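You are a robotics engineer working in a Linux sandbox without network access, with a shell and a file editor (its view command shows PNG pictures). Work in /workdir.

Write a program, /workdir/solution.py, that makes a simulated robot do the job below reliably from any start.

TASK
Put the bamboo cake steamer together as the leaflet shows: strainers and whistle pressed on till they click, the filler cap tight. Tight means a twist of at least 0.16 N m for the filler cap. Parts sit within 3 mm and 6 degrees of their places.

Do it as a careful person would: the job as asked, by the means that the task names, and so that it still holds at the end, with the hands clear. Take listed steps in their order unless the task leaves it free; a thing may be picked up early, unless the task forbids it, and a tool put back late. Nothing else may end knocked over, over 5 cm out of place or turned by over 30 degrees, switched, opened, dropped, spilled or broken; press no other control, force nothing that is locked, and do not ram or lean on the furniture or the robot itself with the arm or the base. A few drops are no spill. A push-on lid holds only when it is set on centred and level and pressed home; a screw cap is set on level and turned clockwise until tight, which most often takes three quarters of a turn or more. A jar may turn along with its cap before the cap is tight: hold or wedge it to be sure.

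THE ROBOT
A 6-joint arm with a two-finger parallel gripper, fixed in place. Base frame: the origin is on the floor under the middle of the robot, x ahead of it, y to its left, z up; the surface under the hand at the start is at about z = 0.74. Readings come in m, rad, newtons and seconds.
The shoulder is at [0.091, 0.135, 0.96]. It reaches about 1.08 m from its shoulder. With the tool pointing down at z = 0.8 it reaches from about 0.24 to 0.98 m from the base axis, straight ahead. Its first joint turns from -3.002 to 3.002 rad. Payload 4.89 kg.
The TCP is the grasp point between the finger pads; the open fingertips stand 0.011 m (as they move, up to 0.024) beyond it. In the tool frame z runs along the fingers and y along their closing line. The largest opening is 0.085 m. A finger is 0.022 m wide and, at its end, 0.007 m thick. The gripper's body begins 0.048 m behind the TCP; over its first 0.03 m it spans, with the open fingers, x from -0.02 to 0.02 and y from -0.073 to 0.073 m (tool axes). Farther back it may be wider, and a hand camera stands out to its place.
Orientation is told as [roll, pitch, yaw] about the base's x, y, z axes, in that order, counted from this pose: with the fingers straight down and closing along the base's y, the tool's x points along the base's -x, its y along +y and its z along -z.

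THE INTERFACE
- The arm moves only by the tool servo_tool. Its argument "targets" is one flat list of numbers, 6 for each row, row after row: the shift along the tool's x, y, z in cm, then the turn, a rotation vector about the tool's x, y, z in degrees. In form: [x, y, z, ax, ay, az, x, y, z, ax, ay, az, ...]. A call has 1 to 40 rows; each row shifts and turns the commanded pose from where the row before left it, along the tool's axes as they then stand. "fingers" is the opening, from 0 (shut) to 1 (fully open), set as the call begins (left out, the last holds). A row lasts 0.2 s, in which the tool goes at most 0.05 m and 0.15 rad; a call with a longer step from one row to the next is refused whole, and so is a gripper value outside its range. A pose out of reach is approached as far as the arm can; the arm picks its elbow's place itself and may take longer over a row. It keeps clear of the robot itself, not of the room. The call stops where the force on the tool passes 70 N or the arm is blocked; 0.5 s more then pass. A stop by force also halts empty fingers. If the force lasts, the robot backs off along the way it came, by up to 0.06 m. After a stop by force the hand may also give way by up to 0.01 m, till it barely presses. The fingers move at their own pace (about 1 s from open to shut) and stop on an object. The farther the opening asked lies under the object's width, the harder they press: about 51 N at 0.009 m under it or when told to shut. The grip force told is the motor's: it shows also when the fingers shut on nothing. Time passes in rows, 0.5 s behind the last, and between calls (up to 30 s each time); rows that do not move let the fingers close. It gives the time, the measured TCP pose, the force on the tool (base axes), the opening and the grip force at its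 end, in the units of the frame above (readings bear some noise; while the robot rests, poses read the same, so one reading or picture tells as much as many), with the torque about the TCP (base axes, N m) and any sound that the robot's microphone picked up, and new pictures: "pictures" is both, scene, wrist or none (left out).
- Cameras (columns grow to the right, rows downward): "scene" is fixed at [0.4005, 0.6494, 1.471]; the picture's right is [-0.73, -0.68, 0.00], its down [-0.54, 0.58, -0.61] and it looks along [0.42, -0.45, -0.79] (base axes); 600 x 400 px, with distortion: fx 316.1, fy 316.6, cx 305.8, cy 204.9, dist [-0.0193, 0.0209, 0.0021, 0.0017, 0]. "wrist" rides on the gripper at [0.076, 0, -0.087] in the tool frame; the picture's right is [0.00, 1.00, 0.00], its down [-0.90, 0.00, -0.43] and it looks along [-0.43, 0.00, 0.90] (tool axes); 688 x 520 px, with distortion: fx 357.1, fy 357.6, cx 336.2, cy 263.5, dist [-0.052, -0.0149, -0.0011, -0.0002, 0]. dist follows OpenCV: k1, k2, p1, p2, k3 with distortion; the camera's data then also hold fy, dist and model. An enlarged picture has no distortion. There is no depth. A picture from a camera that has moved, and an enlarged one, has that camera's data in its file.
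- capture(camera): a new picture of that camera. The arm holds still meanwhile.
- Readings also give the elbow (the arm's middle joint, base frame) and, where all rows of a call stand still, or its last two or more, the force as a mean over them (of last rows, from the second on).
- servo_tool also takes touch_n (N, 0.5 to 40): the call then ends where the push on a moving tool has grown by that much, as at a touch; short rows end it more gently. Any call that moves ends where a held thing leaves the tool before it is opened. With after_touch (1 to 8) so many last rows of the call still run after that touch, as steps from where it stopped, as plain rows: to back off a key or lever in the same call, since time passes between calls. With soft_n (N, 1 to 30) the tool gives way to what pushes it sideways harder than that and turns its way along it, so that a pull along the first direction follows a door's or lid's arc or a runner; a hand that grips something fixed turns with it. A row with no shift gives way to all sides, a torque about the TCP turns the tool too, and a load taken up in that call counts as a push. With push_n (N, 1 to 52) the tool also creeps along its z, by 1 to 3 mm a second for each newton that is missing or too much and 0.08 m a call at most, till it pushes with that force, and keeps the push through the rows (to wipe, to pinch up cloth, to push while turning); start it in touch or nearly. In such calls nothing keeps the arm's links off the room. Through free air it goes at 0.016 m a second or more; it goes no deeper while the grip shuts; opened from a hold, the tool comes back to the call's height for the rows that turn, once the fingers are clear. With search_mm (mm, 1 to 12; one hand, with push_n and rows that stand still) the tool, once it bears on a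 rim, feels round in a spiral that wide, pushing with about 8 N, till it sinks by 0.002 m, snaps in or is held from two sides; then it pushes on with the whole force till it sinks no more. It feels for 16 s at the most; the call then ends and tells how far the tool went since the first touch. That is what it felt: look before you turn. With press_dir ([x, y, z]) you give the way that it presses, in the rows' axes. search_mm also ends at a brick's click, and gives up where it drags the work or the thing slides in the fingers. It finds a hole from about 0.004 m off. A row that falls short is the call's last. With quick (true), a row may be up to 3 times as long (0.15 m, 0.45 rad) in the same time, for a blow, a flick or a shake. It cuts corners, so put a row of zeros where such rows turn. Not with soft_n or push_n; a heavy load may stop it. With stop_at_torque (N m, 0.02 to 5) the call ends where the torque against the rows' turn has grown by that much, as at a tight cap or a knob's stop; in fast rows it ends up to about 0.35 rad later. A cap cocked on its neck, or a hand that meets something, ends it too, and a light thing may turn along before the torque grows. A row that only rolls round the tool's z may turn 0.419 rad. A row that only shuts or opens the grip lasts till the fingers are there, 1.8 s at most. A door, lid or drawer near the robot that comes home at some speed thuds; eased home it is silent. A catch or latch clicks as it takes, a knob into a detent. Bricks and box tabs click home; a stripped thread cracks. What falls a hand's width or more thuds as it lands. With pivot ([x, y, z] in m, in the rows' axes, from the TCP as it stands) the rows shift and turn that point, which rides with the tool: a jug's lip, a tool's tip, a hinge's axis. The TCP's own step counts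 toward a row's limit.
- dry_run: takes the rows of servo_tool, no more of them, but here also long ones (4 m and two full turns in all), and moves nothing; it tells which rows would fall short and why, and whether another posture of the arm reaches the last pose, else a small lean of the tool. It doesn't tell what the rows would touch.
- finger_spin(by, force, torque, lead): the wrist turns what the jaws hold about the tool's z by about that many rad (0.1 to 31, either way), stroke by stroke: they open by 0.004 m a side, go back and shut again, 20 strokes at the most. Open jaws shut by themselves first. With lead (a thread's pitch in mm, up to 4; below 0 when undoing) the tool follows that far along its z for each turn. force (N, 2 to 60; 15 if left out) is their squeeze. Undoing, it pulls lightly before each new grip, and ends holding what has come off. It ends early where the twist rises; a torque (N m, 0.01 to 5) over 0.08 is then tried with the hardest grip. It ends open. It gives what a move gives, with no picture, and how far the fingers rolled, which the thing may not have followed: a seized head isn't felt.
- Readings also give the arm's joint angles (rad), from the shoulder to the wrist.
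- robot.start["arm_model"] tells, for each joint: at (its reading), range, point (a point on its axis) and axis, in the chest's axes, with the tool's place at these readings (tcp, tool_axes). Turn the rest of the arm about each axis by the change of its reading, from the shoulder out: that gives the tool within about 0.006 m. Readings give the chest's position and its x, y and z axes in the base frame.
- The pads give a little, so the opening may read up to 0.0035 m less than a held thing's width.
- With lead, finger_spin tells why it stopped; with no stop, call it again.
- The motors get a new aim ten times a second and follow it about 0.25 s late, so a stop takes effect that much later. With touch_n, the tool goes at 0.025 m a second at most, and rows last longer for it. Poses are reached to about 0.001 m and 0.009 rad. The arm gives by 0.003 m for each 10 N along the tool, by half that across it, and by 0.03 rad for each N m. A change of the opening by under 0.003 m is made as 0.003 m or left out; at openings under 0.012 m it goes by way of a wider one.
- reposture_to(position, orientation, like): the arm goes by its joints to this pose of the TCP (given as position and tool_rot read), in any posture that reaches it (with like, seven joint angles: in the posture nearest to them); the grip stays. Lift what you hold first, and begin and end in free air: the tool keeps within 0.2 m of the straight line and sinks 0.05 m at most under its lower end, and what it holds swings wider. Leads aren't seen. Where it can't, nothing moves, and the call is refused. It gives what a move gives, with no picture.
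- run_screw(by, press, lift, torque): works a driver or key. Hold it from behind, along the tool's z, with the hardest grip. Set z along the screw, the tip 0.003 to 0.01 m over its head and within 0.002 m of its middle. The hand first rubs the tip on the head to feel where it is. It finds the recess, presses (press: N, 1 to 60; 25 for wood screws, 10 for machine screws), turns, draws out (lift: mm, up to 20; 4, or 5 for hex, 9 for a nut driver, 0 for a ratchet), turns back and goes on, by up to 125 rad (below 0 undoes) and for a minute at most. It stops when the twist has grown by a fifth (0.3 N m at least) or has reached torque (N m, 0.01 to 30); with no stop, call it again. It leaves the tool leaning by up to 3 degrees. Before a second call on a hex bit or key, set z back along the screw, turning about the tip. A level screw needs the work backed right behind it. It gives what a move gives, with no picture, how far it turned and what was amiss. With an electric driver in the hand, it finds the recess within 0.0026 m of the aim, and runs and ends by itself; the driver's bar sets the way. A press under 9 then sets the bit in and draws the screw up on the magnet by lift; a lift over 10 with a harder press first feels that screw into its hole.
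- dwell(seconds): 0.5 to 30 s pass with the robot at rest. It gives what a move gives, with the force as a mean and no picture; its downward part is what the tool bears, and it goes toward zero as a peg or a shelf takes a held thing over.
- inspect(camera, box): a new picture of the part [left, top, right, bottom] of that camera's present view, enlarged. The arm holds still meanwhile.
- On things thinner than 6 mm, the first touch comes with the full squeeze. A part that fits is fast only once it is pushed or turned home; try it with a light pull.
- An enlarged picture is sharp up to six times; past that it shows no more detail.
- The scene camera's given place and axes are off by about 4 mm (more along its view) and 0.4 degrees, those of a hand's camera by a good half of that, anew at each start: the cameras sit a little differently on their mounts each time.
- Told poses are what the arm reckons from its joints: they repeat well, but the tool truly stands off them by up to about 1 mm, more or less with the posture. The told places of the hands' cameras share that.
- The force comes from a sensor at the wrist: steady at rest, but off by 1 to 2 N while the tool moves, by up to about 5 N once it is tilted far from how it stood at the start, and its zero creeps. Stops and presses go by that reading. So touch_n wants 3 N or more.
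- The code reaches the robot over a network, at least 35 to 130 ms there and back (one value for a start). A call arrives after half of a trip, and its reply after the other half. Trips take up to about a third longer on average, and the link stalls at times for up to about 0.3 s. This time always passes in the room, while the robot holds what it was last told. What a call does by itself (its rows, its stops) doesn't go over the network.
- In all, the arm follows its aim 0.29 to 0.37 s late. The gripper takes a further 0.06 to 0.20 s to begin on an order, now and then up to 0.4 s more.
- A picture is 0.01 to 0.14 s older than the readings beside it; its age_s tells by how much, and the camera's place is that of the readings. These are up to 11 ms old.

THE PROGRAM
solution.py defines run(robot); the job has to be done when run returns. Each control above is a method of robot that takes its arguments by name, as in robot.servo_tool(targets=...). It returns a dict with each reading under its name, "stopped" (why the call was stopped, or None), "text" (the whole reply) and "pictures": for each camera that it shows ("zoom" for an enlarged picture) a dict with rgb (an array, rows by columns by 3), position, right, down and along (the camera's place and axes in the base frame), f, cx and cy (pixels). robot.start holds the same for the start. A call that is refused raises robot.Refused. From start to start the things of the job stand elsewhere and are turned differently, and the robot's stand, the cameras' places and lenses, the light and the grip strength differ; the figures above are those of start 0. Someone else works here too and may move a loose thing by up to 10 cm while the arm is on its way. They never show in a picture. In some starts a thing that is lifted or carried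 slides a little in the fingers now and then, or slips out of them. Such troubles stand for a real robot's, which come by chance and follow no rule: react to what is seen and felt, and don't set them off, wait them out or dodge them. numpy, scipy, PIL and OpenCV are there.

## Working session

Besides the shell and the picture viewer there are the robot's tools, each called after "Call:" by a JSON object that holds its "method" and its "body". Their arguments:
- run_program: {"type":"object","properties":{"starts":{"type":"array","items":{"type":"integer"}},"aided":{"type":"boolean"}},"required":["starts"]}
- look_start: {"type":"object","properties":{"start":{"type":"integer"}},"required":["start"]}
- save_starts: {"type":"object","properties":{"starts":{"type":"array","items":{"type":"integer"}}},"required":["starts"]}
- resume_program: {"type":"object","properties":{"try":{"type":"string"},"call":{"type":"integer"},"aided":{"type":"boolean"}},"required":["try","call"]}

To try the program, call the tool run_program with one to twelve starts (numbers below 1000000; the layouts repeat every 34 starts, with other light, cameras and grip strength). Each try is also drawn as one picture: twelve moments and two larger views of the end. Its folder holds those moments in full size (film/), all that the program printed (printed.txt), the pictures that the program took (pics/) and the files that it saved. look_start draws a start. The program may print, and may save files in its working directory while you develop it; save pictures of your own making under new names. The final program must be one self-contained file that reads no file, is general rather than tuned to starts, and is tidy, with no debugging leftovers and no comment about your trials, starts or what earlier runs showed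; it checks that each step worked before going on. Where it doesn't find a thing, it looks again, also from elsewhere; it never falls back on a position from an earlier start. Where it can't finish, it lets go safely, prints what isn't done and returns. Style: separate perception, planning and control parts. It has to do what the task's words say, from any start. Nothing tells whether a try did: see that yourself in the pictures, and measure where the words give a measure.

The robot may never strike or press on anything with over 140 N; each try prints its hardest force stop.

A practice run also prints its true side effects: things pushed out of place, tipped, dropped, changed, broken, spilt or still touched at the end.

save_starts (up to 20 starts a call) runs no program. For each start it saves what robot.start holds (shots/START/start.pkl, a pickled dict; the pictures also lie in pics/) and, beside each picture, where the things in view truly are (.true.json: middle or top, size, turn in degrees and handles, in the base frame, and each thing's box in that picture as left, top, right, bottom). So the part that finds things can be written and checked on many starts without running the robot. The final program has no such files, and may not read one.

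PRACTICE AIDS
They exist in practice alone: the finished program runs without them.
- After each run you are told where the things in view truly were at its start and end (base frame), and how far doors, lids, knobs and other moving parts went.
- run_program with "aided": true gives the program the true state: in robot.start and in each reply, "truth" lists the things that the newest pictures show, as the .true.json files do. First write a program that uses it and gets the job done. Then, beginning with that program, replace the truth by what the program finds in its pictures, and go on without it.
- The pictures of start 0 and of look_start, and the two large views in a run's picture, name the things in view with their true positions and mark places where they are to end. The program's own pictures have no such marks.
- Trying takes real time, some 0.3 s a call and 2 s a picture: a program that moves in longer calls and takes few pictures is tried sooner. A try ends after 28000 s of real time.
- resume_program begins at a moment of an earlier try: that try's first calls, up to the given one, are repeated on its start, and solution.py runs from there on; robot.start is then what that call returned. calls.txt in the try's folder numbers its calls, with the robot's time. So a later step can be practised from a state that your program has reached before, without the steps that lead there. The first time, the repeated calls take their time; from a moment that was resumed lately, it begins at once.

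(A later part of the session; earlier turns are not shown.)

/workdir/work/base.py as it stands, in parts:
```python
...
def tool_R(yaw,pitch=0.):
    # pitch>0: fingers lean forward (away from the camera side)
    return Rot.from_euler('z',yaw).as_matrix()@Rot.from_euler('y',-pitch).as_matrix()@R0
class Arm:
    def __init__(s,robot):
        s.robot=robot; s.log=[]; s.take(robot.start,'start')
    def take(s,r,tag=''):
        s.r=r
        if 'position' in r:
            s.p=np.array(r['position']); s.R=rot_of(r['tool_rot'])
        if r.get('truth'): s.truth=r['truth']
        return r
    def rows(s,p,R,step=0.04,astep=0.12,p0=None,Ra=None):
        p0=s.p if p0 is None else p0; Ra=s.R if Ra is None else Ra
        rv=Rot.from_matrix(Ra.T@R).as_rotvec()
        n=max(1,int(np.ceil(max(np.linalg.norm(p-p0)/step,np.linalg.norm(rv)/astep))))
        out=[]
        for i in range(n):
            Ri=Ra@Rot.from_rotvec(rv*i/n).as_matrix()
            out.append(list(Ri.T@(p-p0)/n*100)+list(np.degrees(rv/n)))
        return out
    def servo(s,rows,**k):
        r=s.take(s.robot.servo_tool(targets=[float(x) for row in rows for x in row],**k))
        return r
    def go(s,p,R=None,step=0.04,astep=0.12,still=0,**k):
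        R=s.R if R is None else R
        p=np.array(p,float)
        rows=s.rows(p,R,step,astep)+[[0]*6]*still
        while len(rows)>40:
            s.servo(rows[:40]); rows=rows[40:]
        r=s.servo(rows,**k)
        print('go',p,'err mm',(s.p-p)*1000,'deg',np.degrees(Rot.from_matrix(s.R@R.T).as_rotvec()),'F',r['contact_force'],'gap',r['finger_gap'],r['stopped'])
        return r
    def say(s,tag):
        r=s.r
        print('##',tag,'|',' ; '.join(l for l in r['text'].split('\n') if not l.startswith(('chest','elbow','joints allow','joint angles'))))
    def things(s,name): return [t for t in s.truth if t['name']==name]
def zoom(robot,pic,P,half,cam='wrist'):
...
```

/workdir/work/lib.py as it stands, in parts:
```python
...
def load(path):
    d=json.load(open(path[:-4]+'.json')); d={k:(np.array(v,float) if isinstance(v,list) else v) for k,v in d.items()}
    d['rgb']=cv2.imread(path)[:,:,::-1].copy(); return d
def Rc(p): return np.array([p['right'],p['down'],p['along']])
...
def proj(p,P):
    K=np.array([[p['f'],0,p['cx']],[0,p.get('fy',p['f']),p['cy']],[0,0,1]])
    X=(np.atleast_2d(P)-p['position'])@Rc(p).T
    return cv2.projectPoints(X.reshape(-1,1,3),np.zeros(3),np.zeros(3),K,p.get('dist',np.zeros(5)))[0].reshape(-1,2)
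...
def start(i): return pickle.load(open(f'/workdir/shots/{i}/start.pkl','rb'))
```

View /workdir/work/a.png

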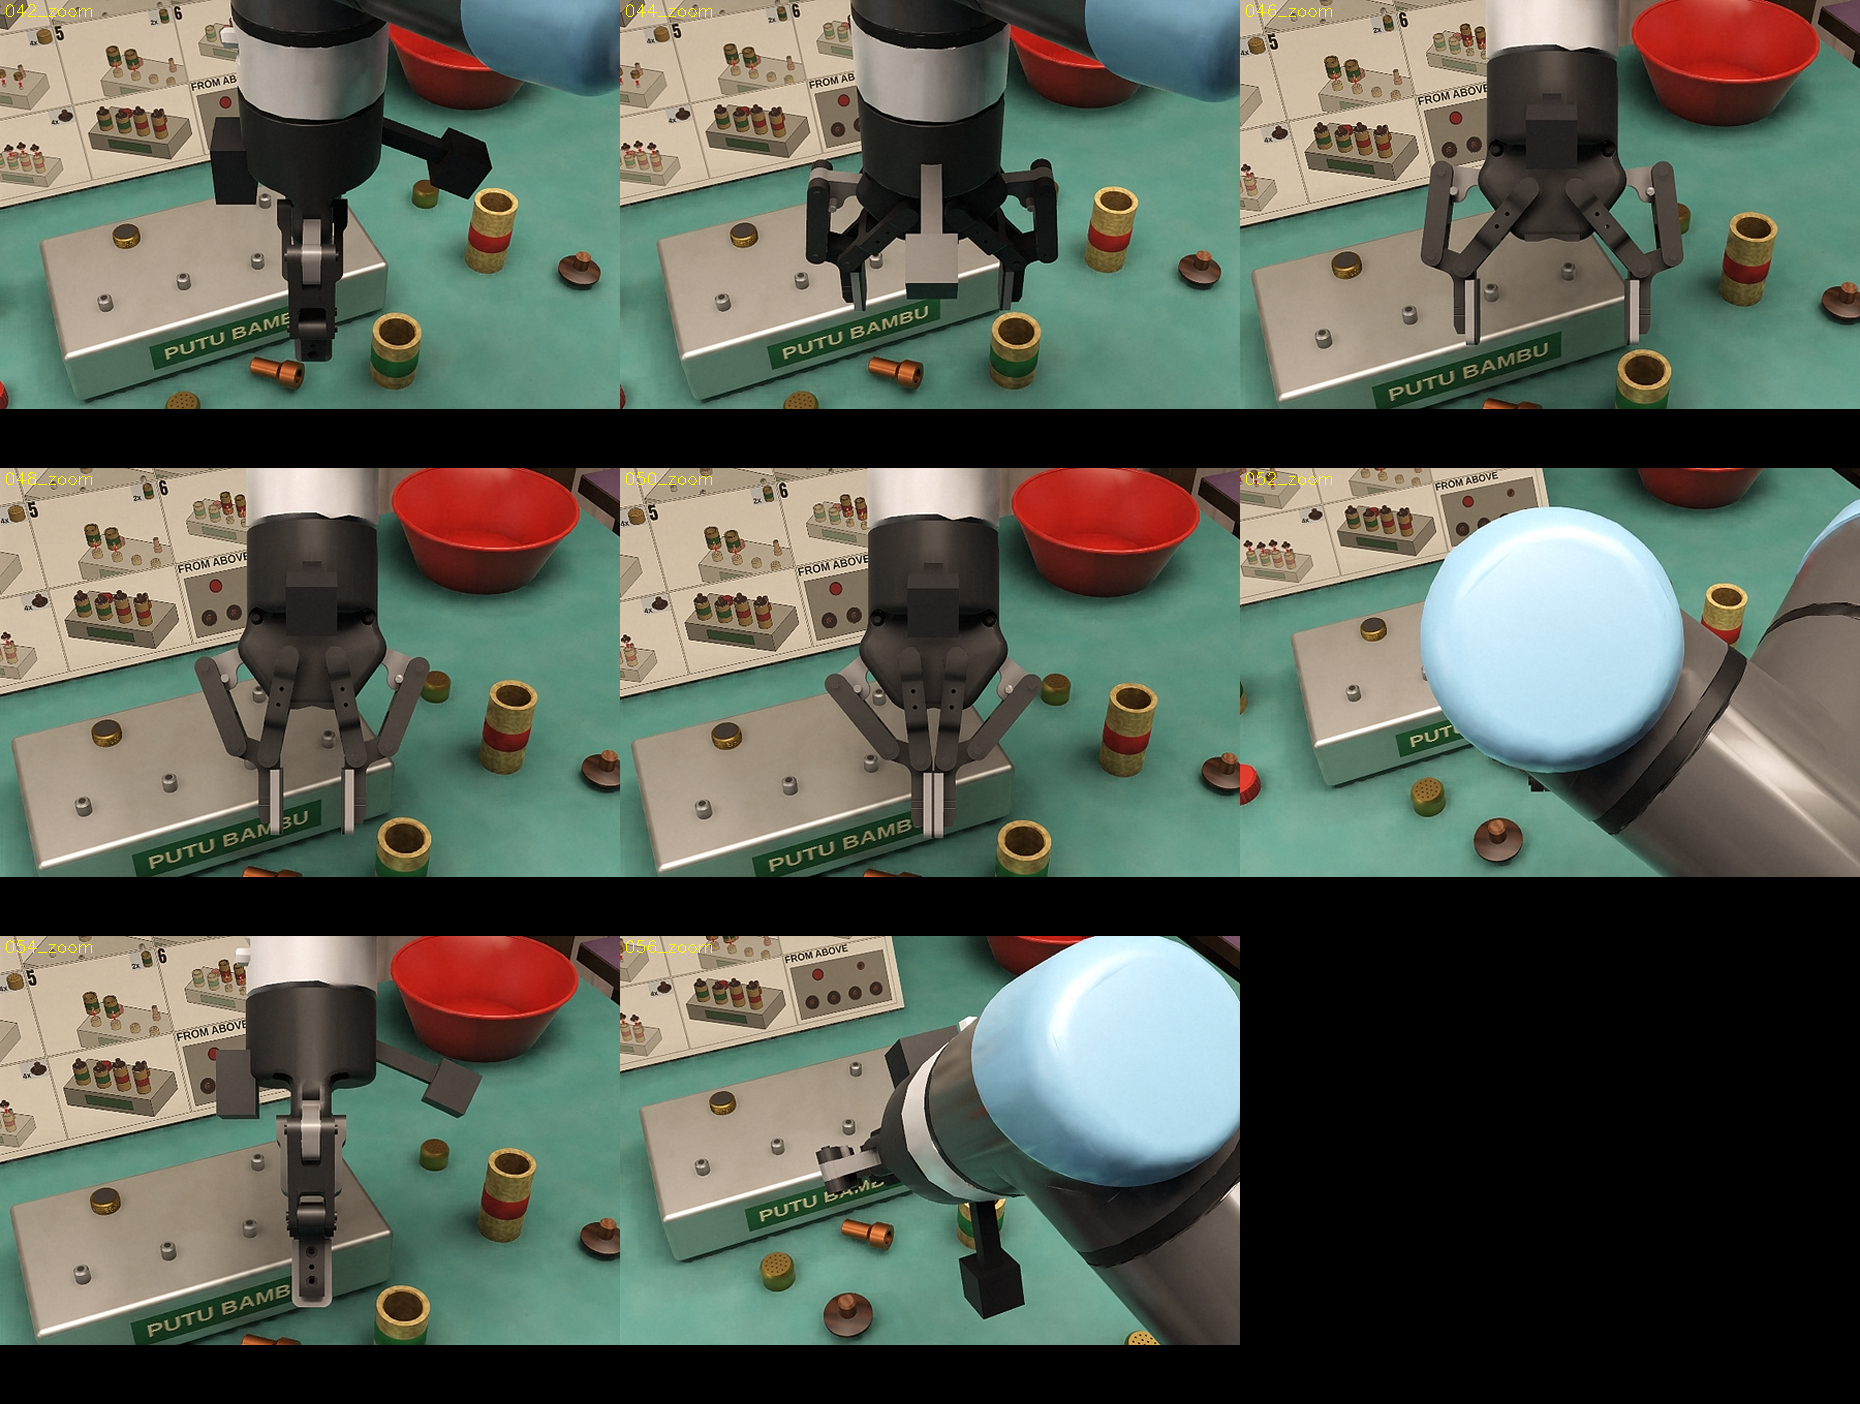

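```bash
cd /workdir/work; cat > t.py <<'E'
from lib import *
from scipy.spatial.transform import Rotation as Rot
exec(open('base.py').read())
out=[]
for n,ax in ((54,0),(46,1),(48,1),(50,1)):
    p=load(f'/workdir/runs/005_start7/pics/{n:03d}_zoom.png')
    w=load(f'/workdir/runs/005_start7/pics/{n-1:03d}_wrist.png')
    # tool axes from the wrist camera
    C=np.array([[0,1,0],[-0.903,0,-0.43],[-0.43,0,0.903]])
    R=Rc(w).T@C; t=np.array([0.55,0.37,0.95])
    s=3000
    a,z=np.meshgrid(np.arange(-0.085,0.11 if ax==0 else 0.085,1/s),np.arange(-0.19,0.04,1/s))
    P=t+a[...,None]*R[:,ax]+z[...,None]*R[:,2]
    uv=proj(p,P.reshape(-1,3)).reshape(*a.shape,2).astype(np.float32)
    im=cv2.remap(p['rgb'][:,:,::-1].copy(),uv[...,0],uv[...,1],cv2.INTER_CUBIC)
    im=(255*(im/255.)**0.6).astype(np.uint8)
    for g in np.arange(-0.08,0.11,0.02):
        x=int((g+0.085)*s); cv2.line(im,(x,0),(x,im.shape[0]),(0,255,255),1); cv2.putText(im,'%d'%round(g*1000),(x,12),0,0.4,(0,0,255),1)
    for g in np.arange(-0.18,0.04,0.02):
        y=int((g+0.19)*s); cv2.line(im,(0,y),(im.shape[1],y),(0,255,255),1); cv2.putText(im,'%d'%round(g*1000),(0,y),0,0.4,(0,0,255),1)
    out.append(im)
cv2.imwrite('a.png',np.hstack(out))
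E
python3 t.py
```

```text
(no output)
```

View /workdir/work/a.png

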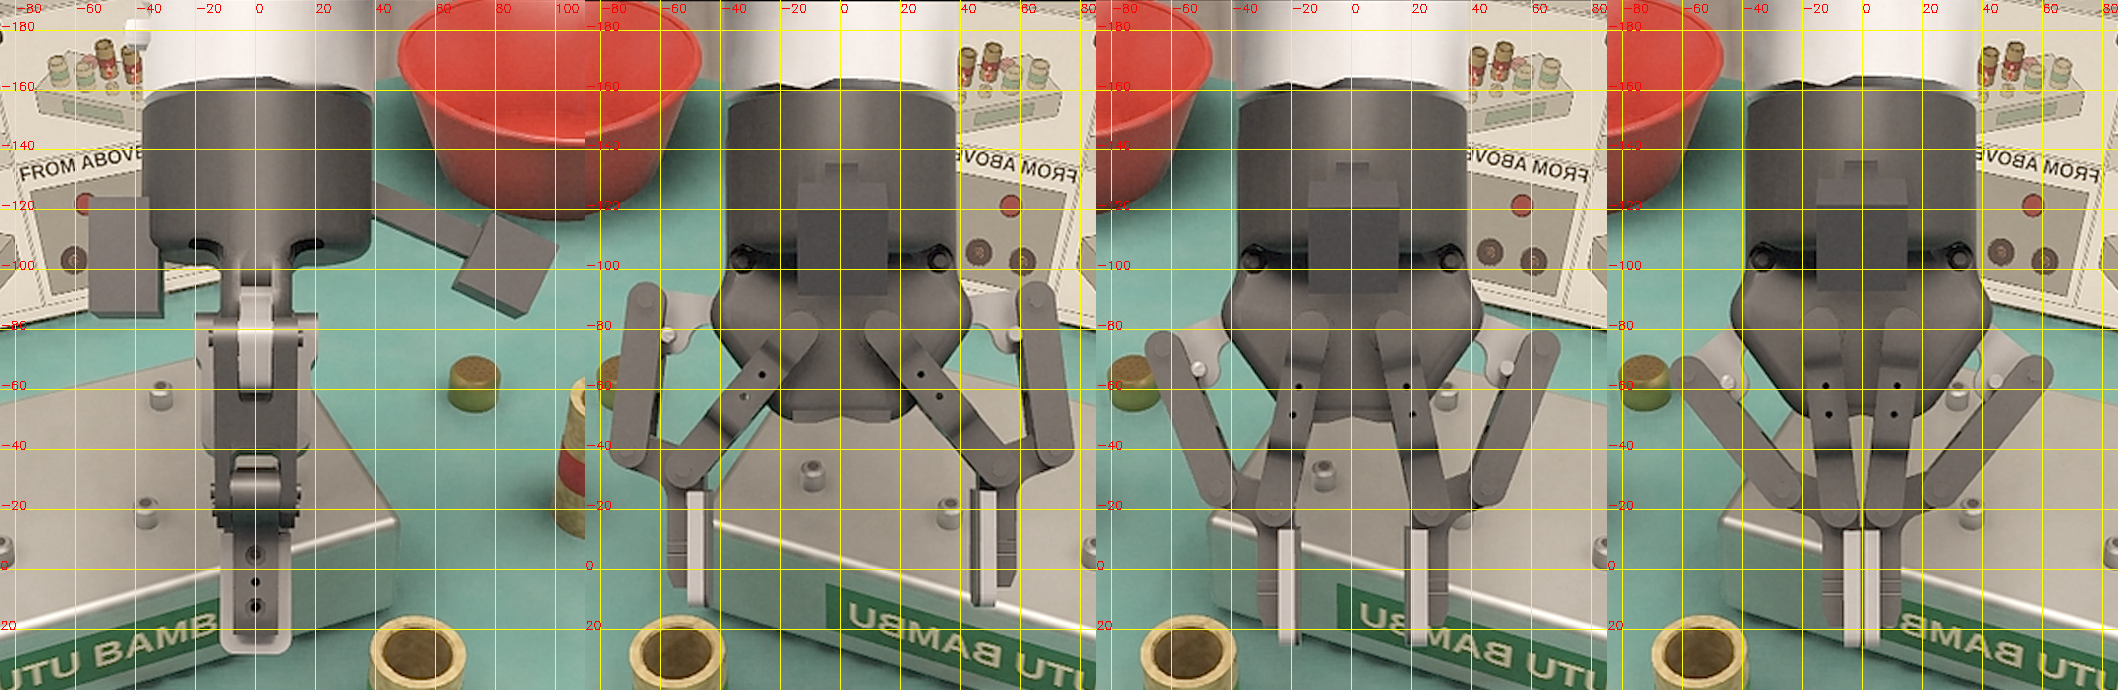

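```bash
cd /workdir; python3 - <<'E'
s=open('work/base.py').read()
s=s.replace("s.robot=robot; s.log=[]; s.take(robot.start,'start')","s.robot=robot; s.log=[]; s.take(robot.start,'start'); s.sync()\n    def sync(s): s.cp=s.p.copy(); s.cR=s.R.copy()")
s=s.replace("p0=s.p if p0 is None else p0; Ra=s.R if Ra is None else Ra","p0=s.cp if p0 is None else p0; Ra=s.cR if Ra is None else Ra")
s=s.replace("""for x in row],**k))
        return r""","""for x in row],**k))
        for row in rows:
            s.cp=s.cp+s.cR@np.array(row[:3])/100; s.cR=s.cR@Rot.from_rotvec(np.radians(row[3:])).as_matrix()
        if r['stopped'] or 'push_n' in k or 'soft_n' in k or np.linalg.norm(s.cp-s.p)>0.015: s.sync()
        return r""")
s=s.replace("R=s.R if R is None else R","R=s.cR if R is None else R")
s+='''
def tip(g): return 0.024-(0.057-np.sqrt(0.057**2-(g/2-0.006)**2))
'''
open('work/base.py','w').write(s)
E
cat > work/e3.py <<'E'
def run(robot):
    a=Arm(robot)
    T=robot.start['truth']
    def th(n): return [t for t in T if t['name']==n]
    b=th('putu boiler')[0]; y=np.radians(b['yaw']); Rb=np.array([[np.cos(y),-np.sin(y)],[np.sin(y),np.cos(y)]])
    def site(l): return Rb@np.array(l)+b['centre'][:2]
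    def show(n,near):
        c=[t for t in a.truth if t['name']==n and np.linalg.norm(np.array(t['centre'][:2])-near)<0.04]
        print('   TRUTH',[(t['centre'],t['yaw'],t['tilt'],t['foot_top_z']) for t in c],[(t['centre'],t['yaw']) for t in a.truth if t['name']=='putu boiler'])
    def pick(P,z,g,R):
        a.go([a.p[0],a.p[1],0.91]); a.go([P[0],P[1],0.89],R,fingers=(g+0.02)/0.085)
        a.go([P[0],P[1],z],R,step=0.02)
        a.servo([[0]*6]*5,fingers=max(0,(g-0.012)/0.085),pictures='wrist'); a.say('grip')
        a.go([P[0],P[1],0.88],R,pictures='wrist'); a.say('lift')
    R=tool_R(0.6)
    P=th('filler cap')[0]['centre']; S=site([-0.07,0.048])
    pick(P,0.743+tip(0.034),0.034,R)
    a.go([S[0],S[1],0.88],R,pictures='wrist')
    a.go([S[0],S[1],0.852],R,pictures='wrist')
    a.go([S[0],S[1],0.82],R,step=0.002,touch_n=4,pictures='wrist'); a.say('touch'); show('filler cap',S)
    a.servo([[0]*6]*3,push_n=8,pictures='wrist'); a.say('push'); show('filler cap',S)
    for i in range(4):
        a.servo([[0,0,0,0,0,7.5]]*6,push_n=6,stop_at_torque=0.2,pictures='wrist'); a.say('turn'); show('filler cap',S)
        if a.r['stopped']: break
    r=a.take(robot.finger_spin(by=12,force=20,torque=0.25,lead=3)); a.sync(); a.say('spin')
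    a.servo([[0]*6],pictures='wrist'); show('filler cap',S)
    a.go([a.p[0],a.p[1],0.9]); 
    R=tool_R(0.0)
    P=th('brass strainer')[2]['centre']; S=site([0.035,-0.032])
    pick(P,0.743+tip(0.03),0.03,R)
    a.go([S[0],S[1],0.88],R,pictures='wrist')
    a.go([S[0],S[1],0.852],R,pictures='wrist')
    a.go([S[0],S[1],0.82],R,step=0.002,touch_n=4,pictures='wrist'); a.say('touch'); show('brass strainer',S)
    for f in (8,15,25,35,45):
        a.servo([[0]*6]*4,push_n=f,pictures='wrist'); a.say('push%d'%f); show('brass strainer',S)
    a.servo([[0]*6]*4,fingers=0.55); a.go([a.p[0],a.p[1],0.9],pictures='wrist'); show('brass strainer',S)
    P=th('short bamboo tube')[1]['centre']
    pick(P,0.74+0.056-0.025+tip(0.042),0.042,R)
    a.go([P[0],P[1],0.92],R)
    a.go([S[0],S[1],0.92],R,pictures='wrist')
    a.go([S[0],S[1],0.895],R,pictures='wrist')
    a.go([S[0],S[1],0.85],R,step=0.002,touch_n=4,pictures='wrist'); a.say('touch'); show('short bamboo tube',S)
    for f in (8,15):
        a.servo([[0]*6]*4,push_n=f,pictures='wrist'); a.say('push%d'%f); show('short bamboo tube',S)
    a.servo([[0]*6]*4,fingers=0.7); a.go([a.p[0],a.p[1],0.93],pictures='wrist'); show('short bamboo tube',S)
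    P=th('tube lid')[2]['centre']
    pick(P,0.757+tip(0.015),0.015,R)
    a.go([P[0],P[1],0.94],R)
    a.go([S[0],S[1],0.94],R,pictures='wrist')
    a.go([S[0],S[1],0.915],R,pictures='wrist')
    a.go([S[0],S[1],0.88],R,step=0.002,touch_n=4,pictures='wrist'); a.say('touch'); show('tube lid',S)
    for f in (8,15):
        a.servo([[0]*6]*4,push_n=f,pictures='wrist'); a.say('push%d'%f); show('tube lid',S)
    a.servo([[0]*6]*4,fingers=0.4); a.go([a.p[0],a.p[1],0.95],pictures='wrist'); show('tube lid',S)
E
cat work/base.py work/e3.py > solution.py
```

```text
(no output)
```

Call:
{"method": "run_program", "body": {"starts": [7], "aided": true}}

```text
start 7: the program ran to its end; ended at 148 s after 57 calls; force stops 0; side effects: none; picture: runs/006_start7/film.png
truly, at the start (base frame, m): putu boiler middle [0.763, 0.39, 0.779], turned -90.0 degrees; short bamboo tube middle [0.83, 0.619, 0.768], turned -64.0 degrees; tube lid middle [0.554, 0.631, 0.755], turned -108.0 degrees; short bamboo tube middle [0.615, 0.267, 0.768], turned 8.0 degrees; tube lid middle [0.557, 0.531, 0.755], turned -164.0 degrees; tall bamboo tube middle [0.671, 0.766, 0.78], turned -178.0 degrees; tube lid middle [0.572, 0.412, 0.755], turned -122.0 degrees; tall bamboo tube middle [0.712, 0.112, 0.78], turned -99.0 degrees; tube lid middle [0.654, 0.036, 0.755], turned -146.0 degrees; brass strainer middle [0.683, 0.674, 0.75], turned -165.0 degrees; brass strainer middle [0.448, 0.201, 0.75], turned -12.0 degrees; brass strainer middle [0.637, 0.456, 0.75], turned -128.0 degrees; brass strainer middle [0.823, 0.124, 0.75], turned 15.0 degrees; filler cap middle [0.716, 0.613, 0.749], turned 129.0 degrees; steam whistle middle [0.648, 0.368, 0.751], turned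 45.0 degrees
truly, at the end (base frame, m): putu boiler middle [0.763, 0.39, 0.779], turned -90.0 degrees; short bamboo tube middle [0.83, 0.619, 0.768], turned -64.0 degrees; tube lid middle [0.554, 0.631, 0.755], turned -108.0 degrees; short bamboo tube middle [0.725, 0.358, 0.843], turned 22.0 degrees; tube lid middle [0.557, 0.531, 0.755], turned -164.0 degrees; tall bamboo tube middle [0.671, 0.766, 0.78], turned -178.0 degrees; tube lid middle [0.732, 0.356, 0.888], turned -126.0 degrees; tall bamboo tube middle [0.712, 0.112, 0.78], turned -99.0 degrees; tube lid middle [0.654, 0.036, 0.755], turned -146.0 degrees; brass strainer middle [0.683, 0.674, 0.75], turned -165.0 degrees; brass strainer middle [0.448, 0.201, 0.75], turned -12.0 degrees; brass strainer middle [0.728, 0.355, 0.818], turned -114.0 degrees; brass strainer middle [0.823, 0.124, 0.75], turned 15.0 degrees; filler cap middle [0.808, 0.46, 0.818], turned -17.0 degrees; steam whistle middle [0.648, 0.368, 0.751], turned 45.0 degrees; steamer leaflet middle [1.081, 0.404, 0.873], turned -91.0 degrees
8  0.5156 -0.1148] F [0.3, 0.2, 1.1] gap 0.0353 None
## grip | t: 135.2 ; position: [0.5714, 0.4127, 0.7788] ; tool_rot: [0.002, 0.004, -0.002] ; contact_force: [0.0, -2.0, 10.7] ; mean force: [-0.03, -1.35, 8.64] ; moment: [-0.01, 0.05, 0.0] ; finger_gap: 0.0148 ; gripper_force: 37.7
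go [0.572 0.412 0.88 ] err mm [-1.1  0.6 -6.9] deg [ 0.1151  0.5155 -0.1151] F [0.2, -0.5, -1.1] gap 0.0148 None
## lift | t: 136.5 ; position: [0.5709, 0.4126, 0.8731] ; tool_rot: [0.002, 0.009, -0.002] ; contact_force: [0.2, -0.5, -1.1] ; moment: [0.05, 0.07, -0.02] ; finger_gap: 0.0148 ; gripper_force: 37.9
go [0.572 0.412 0.94 ] err mm [-0.3  0.5 -6.6] deg [ 0.115  0.401 -0.115] F [0.2, -0.8, -1.1] gap 0.0148 None
go [0.731 0.355 0.94 ] err mm [ 0.   0.6 -8.8] deg [ 0.1151  0.5155 -0.1151] F [-0.4, -0.2, -0.8] gap 0.0148 None
go [0.731 0.355 0.915] err mm [1.2 0.5 0.7] deg [ 0.1145 -0.1147 -0.1145] F [1.9, -0.8, 16.3] gap 0.0148 None
go [0.731 0.355 0.88 ] err mm [ 0.9  0.8 35.6] deg [ 0.1144 -0.2293 -0.1144] F [0.9, 0.0, 1.1] gap 0.0148 stopped in row 3: the force on the tool changed by as much as was asked; the commanded pose now lies on the row's line, as far along as the tool got
## touch | t: 141.6 ; position: [0.7319, 0.3558, 0.9156] ; tool_rot: [0.002, -0.004, -0.002] ; contact_force: [0.9, 0.0, 1.1] ; moment: [-0.05, 0.06, 0.0] ; finger_gap: 0.0148 ; gripper_force: 38.1 ; stopped in row 3: the force on the tool changed by as much as was asked; the commanded pose now lies on the row's line, as far along as the tool got
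   TRUTH [([0.733, 0.356, 0.892], -123.0, 0, [0.877, 0.908])] [([0.763, 0.39, 0.779], -90.0)]
## push8 | t: 143.1 ; position: [0.7315, 0.3559, 0.9152] ; tool_rot: [0.002, -0.004, -0.004] ; contact_force: [1.9, -1.4, 6.2] ; mean force: [1.63, -0.89, 5.51] ; moment: [-0.02, 0.03, 0.01] ; finger_gap: 0.0148 ; gripper_force: 38.1
   TRUTH [([0.732, 0.356, 0.892], -123.0, 0, [0.876, 0.908])] [([0.763, 0.39, 0.779], -90.0)]
## push15 | t: 144.6 ; position: [0.7315, 0.3549, 0.9137] ; tool_rot: [0.002, -0.007, -0.004] ; contact_force: [2.3, -1.8, 12.9] ; mean force: [2.14, -1.83, 11.76] ; moment: [-0.11, -0.02, 0.03] ; finger_gap: 0.0148 ; gripper_force: 37.9
   TRUTH [([0.733, 0.355, 0.89], -123.0, 0, [0.875, 0.906])] [([0.763, 0.39, 0.779], -90.0)]
go [0.7313 0.355  0.95  ] err mm [-0.3  0.9 -7.8] deg [-0.341   0.6889 -0.0003] F [0.1, -0.3, -0.9] gap 0.0346 None
   TRUTH [([0.732, 0.356, 0.888], -126.0, 10, [0.869, 0.907])] [([0.763, 0.39, 0.779], -90.0)]
```

```bash
cd /workdir; grep -v '^go' runs/006_start7/printed.txt
```

```text
## grip | t: 8.8 ; position: [0.7161, 0.6125, 0.7658] ; tool_rot: [0.0, 0.002, 0.604] ; contact_force: [-0.2, -0.2, 0.0] ; mean force: [-0.23, -0.27, -0.05] ; moment: [0.02, 0.03, 0.0] ; finger_gap: 0.0334 ; gripper_force: 37.8
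## lift | t: 10.1 ; position: [0.7161, 0.6128, 0.8806] ; tool_rot: [0.002, 0.004, 0.604] ; contact_force: [-0.2, -0.2, -0.4] ; moment: [0.01, -0.03, -0.01] ; finger_gap: 0.0334 ; gripper_force: 37.9
## touch | t: 16.7 ; position: [0.8116, 0.4591, 0.843] ; tool_rot: [0.002, 0.002, 0.604] ; contact_force: [0.0, -0.3, 0.6] ; moment: [0.04, 0.02, 0.02] ; finger_gap: 0.0334 ; gripper_force: 37.6 ; stopped in row 8: the force on the tool changed by as much as was asked; the commanded pose now lies on the row's line, as far along as the tool got
   TRUTH [([0.811, 0.46, 0.826], 130.0, 0, [0.817, 0.836])] [([0.763, 0.39, 0.779], -90.0)]
## push | t: 18.0 ; position: [0.8116, 0.4591, 0.843] ; tool_rot: [0.002, 0.002, 0.604] ; contact_force: [-1.2, -0.7, 9.1] ; mean force: [-0.89, -0.47, 7.02] ; moment: [0.0, 0.11, 0.04] ; finger_gap: 0.0334 ; gripper_force: 38.2
   TRUTH [([0.812, 0.46, 0.826], 130.0, 0, [0.817, 0.836])] [([0.763, 0.39, 0.779], -90.0)]
## turn | t: 19.9 ; position: [0.8117, 0.4588, 0.843] ; tool_rot: [-0.002, 0.003, -0.185] ; contact_force: [-1.3, -2.2, 5.4] ; moment: [0.02, 0.11, 0.02] ; finger_gap: 0.0334 ; gripper_force: 37.7
   TRUTH [([0.812, 0.459, 0.826], 84.0, 0, [0.817, 0.836])] [([0.763, 0.39, 0.779], -90.0)]
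## turn | t: 21.8 ; position: [0.8116, 0.4589, 0.8429] ; tool_rot: [-0.003, 0.002, -0.967] ; contact_force: [-1.3, -1.7, 5.5] ; moment: [-0.03, 0.14, 0.05] ; finger_gap: 0.0334 ; gripper_force: 38.0
   TRUTH [([0.811, 0.459, 0.826], 40.0, 0, [0.817, 0.836])] [([0.763, 0.39, 0.779], -90.0)]
## turn | t: 23.7 ; position: [0.8101, 0.4598, 0.8411] ; tool_rot: [-0.003, -0.003, -1.752] ; contact_force: [-4.5, -1.4, 3.7] ; moment: [0.01, 0.25, 0.04] ; finger_gap: 0.0334 ; gripper_force: 37.6
   TRUTH [([0.809, 0.46, 0.825], -5.0, 0, [0.815, 0.834])] [([0.763, 0.39, 0.779], -90.0)]
## turn | t: 25.6 ; position: [0.8095, 0.4597, 0.838] ; tool_rot: [-0.004, -0.005, -2.539] ; contact_force: [-5.9, 0.0, 6.1] ; moment: [-0.01, 0.15, 0.04] ; finger_gap: 0.0334 ; gripper_force: 38.0
   TRUTH [([0.808, 0.46, 0.821], -50.0, 0, [0.812, 0.831])] [([0.763, 0.39, 0.779], -90.0)]
## spin | t: 78.9 ; position: [0.8088, 0.4594, 0.8342] ; tool_rot: [0.007, -0.007, -1.97] ; contact_force: [0.1, -0.4, -0.6] ; mean force: [-0.04, -0.5, -0.62] ; moment: [0.04, 0.02, 0.01] ; finger_gap: 0.0509 ; gripper_force: 0.0 ; fingers rolled: 12.008 ; strokes: 5
   TRUTH [([0.808, 0.46, 0.818], -17.0, 0, [0.808, 0.827])] [([0.763, 0.39, 0.779], -90.0)]
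## grip | t: 90.3 ; position: [0.6371, 0.4558, 0.7665] ; tool_rot: [0.003, 0.0, 0.002] ; contact_force: [0.4, 0.1, 0.1] ; mean force: [0.22, 0.25, 0.15] ; moment: [0.0, 0.09, 0.0] ; finger_gap: 0.0296 ; gripper_force: 37.9
## lift | t: 91.6 ; position: [0.637, 0.4557, 0.8801] ; tool_rot: [0.003, 0.0, 0.002] ; contact_force: [0.4, 0.0, -1.2] ; moment: [-0.02, 0.11, -0.01] ; finger_gap: 0.0296 ; gripper_force: 38.0
## touch | t: 96.1 ; position: [0.7313, 0.3554, 0.8442] ; tool_rot: [0.003, 0.0, 0.002] ; contact_force: [0.3, -0.2, -0.1] ; moment: [0.02, 0.01, 0.02] ; finger_gap: 0.0296 ; gripper_force: 37.9 ; stopped in row 7: the force on the tool changed by as much as was asked; the commanded pose now lies on the row's line, as far along as the tool got
   TRUTH [([0.731, 0.356, 0.828], -128.0, 0, [0.818, 0.839])] [([0.763, 0.39, 0.779], -90.0)]
## push8 | t: 97.6 ; position: [0.7313, 0.3554, 0.8442] ; tool_rot: [0.003, 0.0, 0.002] ; contact_force: [-1.5, -1.0, 7.8] ; mean force: [-1.38, -0.83, 6.83] ; moment: [-0.01, 0.13, 0.02] ; finger_gap: 0.0296 ; gripper_force: 38.2
   TRUTH [([0.731, 0.356, 0.828], -128.0, 0, [0.818, 0.839])] [([0.763, 0.39, 0.779], -90.0)]
## push15 | t: 99.2 ; position: [0.7316, 0.3555, 0.8436] ; tool_rot: [0.003, -0.001, 0.002] ; contact_force: [-1.1, -1.0, 14.4] ; mean force: [-1.96, -1.16, 12.66] ; moment: [-0.1, 0.17, 0.01] ; finger_gap: 0.0296 ; gripper_force: 37.5
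   TRUTH [([0.732, 0.356, 0.828], -129.0, 4, [0.816, 0.84])] [([0.763, 0.39, 0.779], -90.0)]
## push25 | t: 100.7 ; position: [0.7317, 0.3543, 0.8358] ; tool_rot: [0.003, -0.005, 0.002] ; contact_force: [-1.6, -4.6, 16.4] ; mean force: [-1.81, -3.91, 15.66] ; moment: [-0.02, 0.09, 0.07] ; finger_gap: 0.0296 ; gripper_force: 37.9
   TRUTH [([0.732, 0.355, 0.823], -129.0, 25, [0.804, 0.841])] [([0.763, 0.39, 0.779], -90.0)]
## push35 | t: 102.2 ; position: [0.7317, 0.3544, 0.8358] ; tool_rot: [0.004, -0.007, 0.003] ; contact_force: [-7.2, -6.3, 34.0] ; mean force: [-6.06, -6.0, 30.55] ; moment: [-0.1, 0.19, 0.11] ; finger_gap: 0.0296 ; gripper_force: 38.2
   TRUTH [([0.732, 0.355, 0.823], -129.0, 25, [0.804, 0.841])] [([0.763, 0.39, 0.779], -90.0)]
## push45 | t: 103.7 ; position: [0.7326, 0.3544, 0.8295] ; tool_rot: [0.0, -0.012, 0.002] ; contact_force: [-6.1, -4.6, 42.8] ; mean force: [-5.3, -5.0, 36.54] ; moment: [-0.29, 0.19, 0.03] ; finger_gap: 0.0296 ; gripper_force: 38.1
   TRUTH [([0.732, 0.355, 0.823], -129.0, 25, [0.804, 0.841])] [([0.763, 0.39, 0.779], -90.0)]
   TRUTH [([0.732, 0.355, 0.823], -129.0, 25, [0.804, 0.841])] [([0.763, 0.39, 0.779], -90.0)]
## grip | t: 113.8 ; position: [0.6143, 0.2679, 0.7936] ; tool_rot: [0.0, 0.007, 0.002] ; contact_force: [0.5, 0.3, -0.1] ; mean force: [0.46, 0.1, -0.14] ; moment: [-0.02, 0.1, 0.03] ; finger_gap: 0.0414 ; gripper_force: 37.9
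## lift | t: 115.1 ; position: [0.6145, 0.2675, 0.8803] ; tool_rot: [-0.002, 0.007, 0.002] ; contact_force: [-0.2, 0.0, -1.3] ; moment: [-0.01, 0.02, 0.0] ; finger_gap: 0.0414 ; gripper_force: 37.8
## touch | t: 121.3 ; position: [0.7318, 0.3549, 0.8792] ; tool_rot: [-0.007, 0.002, 0.001] ; contact_force: [0.3, 0.0, -0.5] ; moment: [-0.08, 0.04, 0.0] ; finger_gap: 0.0414 ; gripper_force: 37.9 ; stopped in row 11: the force on the tool changed by as much as was asked; the commanded pose now lies on the row's line, as far along as the tool got
   TRUTH [([0.733, 0.355, 0.854], 9.0, 1, [0.825, 0.882])] [([0.763, 0.39, 0.779], -90.0)]
## push8 | t: 122.8 ; position: [0.7317, 0.3548, 0.8789] ; tool_rot: [-0.004, 0.005, 0.0] ; contact_force: [0.8, -1.1, 7.2] ; mean force: [0.73, -1.04, 6.83] ; moment: [-0.1, -0.04, 0.0] ; finger_gap: 0.0414 ; gripper_force: 37.5
   TRUTH [([0.733, 0.355, 0.853], 9.0, 0, [0.825, 0.882])] [([0.763, 0.39, 0.779], -90.0)]
## push15 | t: 124.3 ; position: [0.7316, 0.3547, 0.8788] ; tool_rot: [0.0, 0.0, -0.002] ; contact_force: [-0.5, -1.8, 14.8] ; mean force: [-0.31, -1.51, 13.34] ; moment: [-0.1, 0.1, -0.02] ; finger_gap: 0.041 ; gripper_force: 37.4
   TRUTH [([0.733, 0.355, 0.853], 9.0, 0, [0.825, 0.881])] [([0.763, 0.39, 0.779], -90.0)]
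   TRUTH [([0.733, 0.355, 0.853], 7.0, 1, [0.825, 0.882])] [([0.763, 0.39, 0.779], -90.0)]
## grip | t: 135.2 ; position: [0.5714, 0.4127, 0.7788] ; tool_rot: [0.002, 0.004, -0.002] ; contact_force: [0.0, -2.0, 10.7] ; mean force: [-0.03, -1.35, 8.64] ; moment: [-0.01, 0.05, 0.0] ; finger_gap: 0.0148 ; gripper_force: 37.7
## lift | t: 136.5 ; position: [0.5709, 0.4126, 0.8731] ; tool_rot: [0.002, 0.009, -0.002] ; contact_force: [0.2, -0.5, -1.1] ; moment: [0.05, 0.07, -0.02] ; finger_gap: 0.0148 ; gripper_force: 37.9
## touch | t: 141.6 ; position: [0.7319, 0.3558, 0.9156] ; tool_rot: [0.002, -0.004, -0.002] ; contact_force: [0.9, 0.0, 1.1] ; moment: [-0.05, 0.06, 0.0] ; finger_gap: 0.0148 ; gripper_force: 38.1 ; stopped in row 3: the force on the tool changed by as much as was asked; the commanded pose now lies on the row's line, as far along as the tool got
   TRUTH [([0.733, 0.356, 0.892], -123.0, 0, [0.877, 0.908])] [([0.763, 0.39, 0.779], -90.0)]
## push8 | t: 143.1 ; position: [0.7315, 0.3559, 0.9152] ; tool_rot: [0.002, -0.004, -0.004] ; contact_force: [1.9, -1.4, 6.2] ; mean force: [1.63, -0.89, 5.51] ; moment: [-0.02, 0.03, 0.01] ; finger_gap: 0.0148 ; gripper_force: 38.1
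   TRUTH [([0.732, 0.356, 0.892], -123.0, 0, [0.876, 0.908])] [([0.763, 0.39, 0.779], -90.0)]
## push15 | t: 144.6 ; position: [0.7315, 0.3549, 0.9137] ; tool_rot: [0.002, -0.007, -0.004] ; contact_force: [2.3, -1.8, 12.9] ; mean force: [2.14, -1.83, 11.76] ; moment: [-0.11, -0.02, 0.03] ; finger_gap: 0.0148 ; gripper_force: 37.9
   TRUTH [([0.733, 0.355, 0.89], -123.0, 0, [0.875, 0.906])] [([0.763, 0.39, 0.779], -90.0)]
   TRUTH [([0.732, 0.356, 0.888], -126.0, 10, [0.869, 0.907])] [([0.763, 0.39, 0.779], -90.0)]
```

```bash
cd /workdir; python3 - <<'E'
s=open('work/base.py').read()
s=s.replace("np.linalg.norm(s.cp-s.p)>0.015: s.sync()","(np.linalg.norm(s.cp-s.p)>0.0013 and np.linalg.norm(r['contact_force'])<5): s.sync()")
s=s.replace("print('go',p,","if np.linalg.norm(s.p-p)>0.003: print('go',p,")
s=s.replace("""' ; '.join(l for l in r['text'].split('\\n') if not l.startswith(('chest','elbow','joints allow','joint angles'))))""","""' ; '.join(l for l in r['text'].split('\\n') if not l.startswith(('chest','elbow','joints allow','joint angles','gripper_force'))).replace('position','p').replace('contact_force','F').replace('the commanded pose now lies on the row\\'s line, as far along as the tool got','').replace('the force on the tool changed by as much as was asked','touch'))""")
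open('work/base.py','w').write(s)
E
cat > work/e3.py <<'E'
def run(robot):
    a=Arm(robot)
    T=robot.start['truth']
    def th(n): return [t for t in T if t['name']==n]
    b=th('putu boiler')[0]; y=np.radians(b['yaw']); Rb=np.array([[np.cos(y),-np.sin(y)],[np.sin(y),np.cos(y)]])
    def site(l): return Rb@np.array(l)+b['centre'][:2]
    def show(n,near):
        c=[t for t in a.truth if t['name']==n and np.linalg.norm(np.array(t['centre'][:2])-near)<0.04]
        print('   TRUTH',[(t['centre'],t['yaw'],t['tilt'],t['foot_top_z']) for t in c],[(t['centre'],t['yaw']) for t in a.truth if t['name']=='putu boiler'])
    def pick(P,z,g,R):
        a.go([a.p[0],a.p[1],0.91]); a.go([P[0],P[1],0.89],R,fingers=(g+0.02)/0.085)
        a.go([P[0],P[1],z],R,step=0.02)
        a.servo([[0]*6]*5,fingers=max(0,(g-0.012)/0.085),pictures='wrist'); a.say('grip')
        a.go([P[0],P[1],0.88],R,pictures='wrist')
    R=tool_R(2.6)
    P=th('filler cap')[0]['centre']; S=site([-0.07,0.045])
    pick(P,0.743+tip(0.034),0.034,R)
    a.go([S[0],S[1],0.88],R)
    a.go([S[0],S[1],0.852],R,pictures='wrist')
    a.go([S[0],S[1],0.82],R,step=0.002,touch_n=4,pictures='wrist'); a.say('touch'); show('filler cap',S)
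    a.servo([[0]*6]*3,push_n=8,pictures='wrist'); a.say('push'); show('filler cap',S)
    for k in range(4):
        for i in range(6):
            a.servo([[0,0,0,0,0,7.5]]*6,push_n=6,stop_at_torque=0.2,pictures='wrist'); a.say('turn'); show('filler cap',S)
            if a.r['stopped']: break
        if a.r['stopped']: break
        a.servo([[0]*6]*4,fingers=0.55)
        a.go(a.p,R,astep=0.14)
        a.servo([[0]*6]*5,fingers=0.25)
    for i in range(5):
        a.servo([[0,0,0,0,0,1.]]*2+[[0]*6]*2,pictures='wrist'); a.say('more'); show('filler cap',S)
        if abs(a.r['moment'][2])>0.3: break
    a.servo([[0]*6]*4,fingers=0.55,pictures='wrist'); a.say('open'); show('filler cap',S)
    a.go([a.p[0],a.p[1],0.9]); 
    R=tool_R(0.0)
    for k,(lx,off,search) in enumerate(((0.035,[0,0],0),(0.105,[0.003,0],5),(-0.035,[0,0.002],0),(-0.105,[-0.002,0.003],5))):
        P=th('brass strainer')[[2,1,3,0][k]]['centre']; S=site([lx,-0.035])+off
        pick(P,0.743+tip(0.03),0.03,R)
        a.go([S[0],S[1],0.88],R)
        a.go([S[0],S[1],0.852],R,pictures='wrist')
        a.go([S[0],S[1],0.82],R,step=0.002,touch_n=4,pictures='wrist'); a.say('touch'); show('brass strainer',S)
        if search:
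            a.servo([[0]*6]*4,push_n=12,search_mm=search,pictures='wrist'); a.say('search'); show('brass strainer',S)
        for f in (8,15,25,35,45):
            a.servo([[0]*6]*4,push_n=f,pictures='wrist'); a.say('push%d'%f); show('brass strainer',S)
            if 'click' in a.r['text']: break
        a.servo([[0]*6]*4,fingers=0.55); a.go([a.p[0],a.p[1],0.9],pictures='wrist'); show('brass strainer',S)
E
cat work/base.py work/e3.py > solution.py
```

```text
(no output)
```

Call:
{"method": "run_program", "body": {"starts": [7], "aided": true}}

```text
start 7: the program ran to its end; ended at 217 s after 114 calls; force stops 2, the hardest at 70 N; side effects: none; picture: runs/007_start7/film.png
truly, at the start (base frame, m): putu boiler middle [0.763, 0.39, 0.779], turned -90.0 degrees; short bamboo tube middle [0.83, 0.619, 0.768], turned -64.0 degrees; tube lid middle [0.554, 0.631, 0.755], turned -108.0 degrees; short bamboo tube middle [0.615, 0.267, 0.768], turned 8.0 degrees; tube lid middle [0.557, 0.531, 0.755], turned -164.0 degrees; tall bamboo tube middle [0.671, 0.766, 0.78], turned -178.0 degrees; tube lid middle [0.572, 0.412, 0.755], turned -122.0 degrees; tall bamboo tube middle [0.712, 0.112, 0.78], turned -99.0 degrees; tube lid middle [0.654, 0.036, 0.755], turned -146.0 degrees; brass strainer middle [0.683, 0.674, 0.75], turned -165.0 degrees; brass strainer middle [0.448, 0.201, 0.75], turned -12.0 degrees; brass strainer middle [0.637, 0.456, 0.75], turned -128.0 degrees; brass strainer middle [0.823, 0.124, 0.75], turned 15.0 degrees; filler cap middle [0.716, 0.613, 0.749], turned 129.0 degrees; steam whistle middle [0.648, 0.368, 0.751], turned 45.0 degrees
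truly, at the end (base frame, m): putu boiler middle [0.764, 0.389, 0.779], turned -91.0 degrees; short bamboo tube middle [0.83, 0.619, 0.768], turned -64.0 degrees; tube lid middle [0.554, 0.631, 0.755], turned -108.0 degrees; short bamboo tube middle [0.615, 0.267, 0.768], turned 8.0 degrees; tube lid middle [0.557, 0.531, 0.755], turned -164.0 degrees; tall bamboo tube middle [0.671, 0.766, 0.78], turned -178.0 degrees; tube lid middle [0.572, 0.412, 0.755], turned -122.0 degrees; tall bamboo tube middle [0.712, 0.112, 0.78], turned -99.0 degrees; tube lid middle [0.654, 0.036, 0.755], turned -146.0 degrees; brass strainer middle [0.73, 0.494, 0.818], turned -166.0 degrees; brass strainer middle [0.458, 0.289, 0.75], turned -4.0 degrees; brass strainer middle [0.729, 0.354, 0.818], turned -133.0 degrees; brass strainer middle [0.728, 0.429, 0.823], turned 11.0 degrees; filler cap middle [0.809, 0.458, 0.82], turned -140.0 degrees; steam whistle middle [0.648, 0.368, 0.751], turned 45.0 degrees; steamer leaflet middle [1.081, 0.404, 0.873], turned -91.0 degrees
hardest at 70 N ; stopped in row 7: touch; 
   TRUTH [([0.727, 0.499, 0.829], -166.0, 0, [0.818, 0.839])] [([0.764, 0.389, 0.779], -91.0)]
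## search | t: 205.2 ; p: [0.7292, 0.494, 0.8332] ; tool_rot: [0.003, -0.003, -0.001] ; F: [0.6, -1.2, 1.0] ; mean force: [-0.37, -0.6, 6.6] ; moment: [0.06, 0.08, 0.04] ; finger_gap: 0.0293 ; the tool went since the first touch: [0.0032, -0.0045, -0.0109] ; stops so far: 2, the hardest at 70 N ; stopped in row 4: it sank and bears again, or is held from two sides; the commanded pose is now the measured one
   TRUTH [([0.73, 0.495, 0.818], -166.0, 0, [0.807, 0.828])] [([0.764, 0.389, 0.779], -91.0)]
## push8 | t: 206.7 ; p: [0.7293, 0.494, 0.8332] ; tool_rot: [0.005, -0.005, -0.001] ; F: [-0.8, -1.6, 7.2] ; mean force: [-0.53, -1.67, 5.93] ; moment: [0.03, 0.08, 0.03] ; finger_gap: 0.0293 ; stops so far: 2, the hardest at 70 N
   TRUTH [([0.73, 0.495, 0.818], -166.0, 0, [0.807, 0.828])] [([0.764, 0.389, 0.779], -91.0)]
## push15 | t: 208.2 ; p: [0.7293, 0.494, 0.8331] ; tool_rot: [0.005, -0.005, -0.001] ; F: [-2.7, -2.8, 14.6] ; mean force: [-2.24, -2.65, 13.01] ; moment: [0.01, 0.13, 0.02] ; finger_gap: 0.0293 ; stops so far: 2, the hardest at 70 N
   TRUTH [([0.73, 0.495, 0.818], -166.0, 0, [0.807, 0.828])] [([0.764, 0.389, 0.779], -91.0)]
## push25 | t: 209.7 ; p: [0.7295, 0.4939, 0.8329] ; tool_rot: [0.005, -0.009, -0.002] ; F: [-5.1, -4.3, 25.3] ; mean force: [-4.51, -3.92, 22.31] ; moment: [-0.04, 0.17, 0.01] ; finger_gap: 0.0293 ; stops so far: 2, the hardest at 70 N
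   TRUTH [([0.73, 0.494, 0.818], -166.0, 0, [0.807, 0.828])] [([0.764, 0.389, 0.779], -91.0)]
## push35 | t: 211.2 ; p: [0.7301, 0.4937, 0.8297] ; tool_rot: [0.005, -0.014, -0.002] ; F: [-5.1, -5.1, 32.0] ; mean force: [-5.12, -4.59, 29.1] ; moment: [-0.19, 0.19, 0.0] ; finger_gap: 0.0293 ; stops so far: 2, the hardest at 70 N
   TRUTH [([0.73, 0.494, 0.818], -165.0, 0, [0.807, 0.828])] [([0.764, 0.389, 0.779], -91.0)]
## push45 | t: 212.7 ; p: [0.7302, 0.4937, 0.8294] ; tool_rot: [0.002, -0.012, -0.002] ; F: [-7.0, -5.9, 45.0] ; mean force: [-6.65, -5.76, 41.81] ; moment: [-0.36, 0.37, 0.02] ; finger_gap: 0.0293 ; stops so far: 2, the hardest at 70 N
   TRUTH [([0.73, 0.494, 0.818], -165.0, 0, [0.807, 0.828])] [([0.764, 0.389, 0.779], -91.0)]
go [0.7302 0.4938 0.9   ] err mm [ -0.2  -0.1 -25. ] deg [0.0579 0.401  0.0578] F [0.4, -0.3, -0.4] gap 0.0471 None
   TRUTH [([0.73, 0.494, 0.818], -166.0, 0, [0.807, 0.828])] [([0.764, 0.389, 0.779], -91.0)]
```

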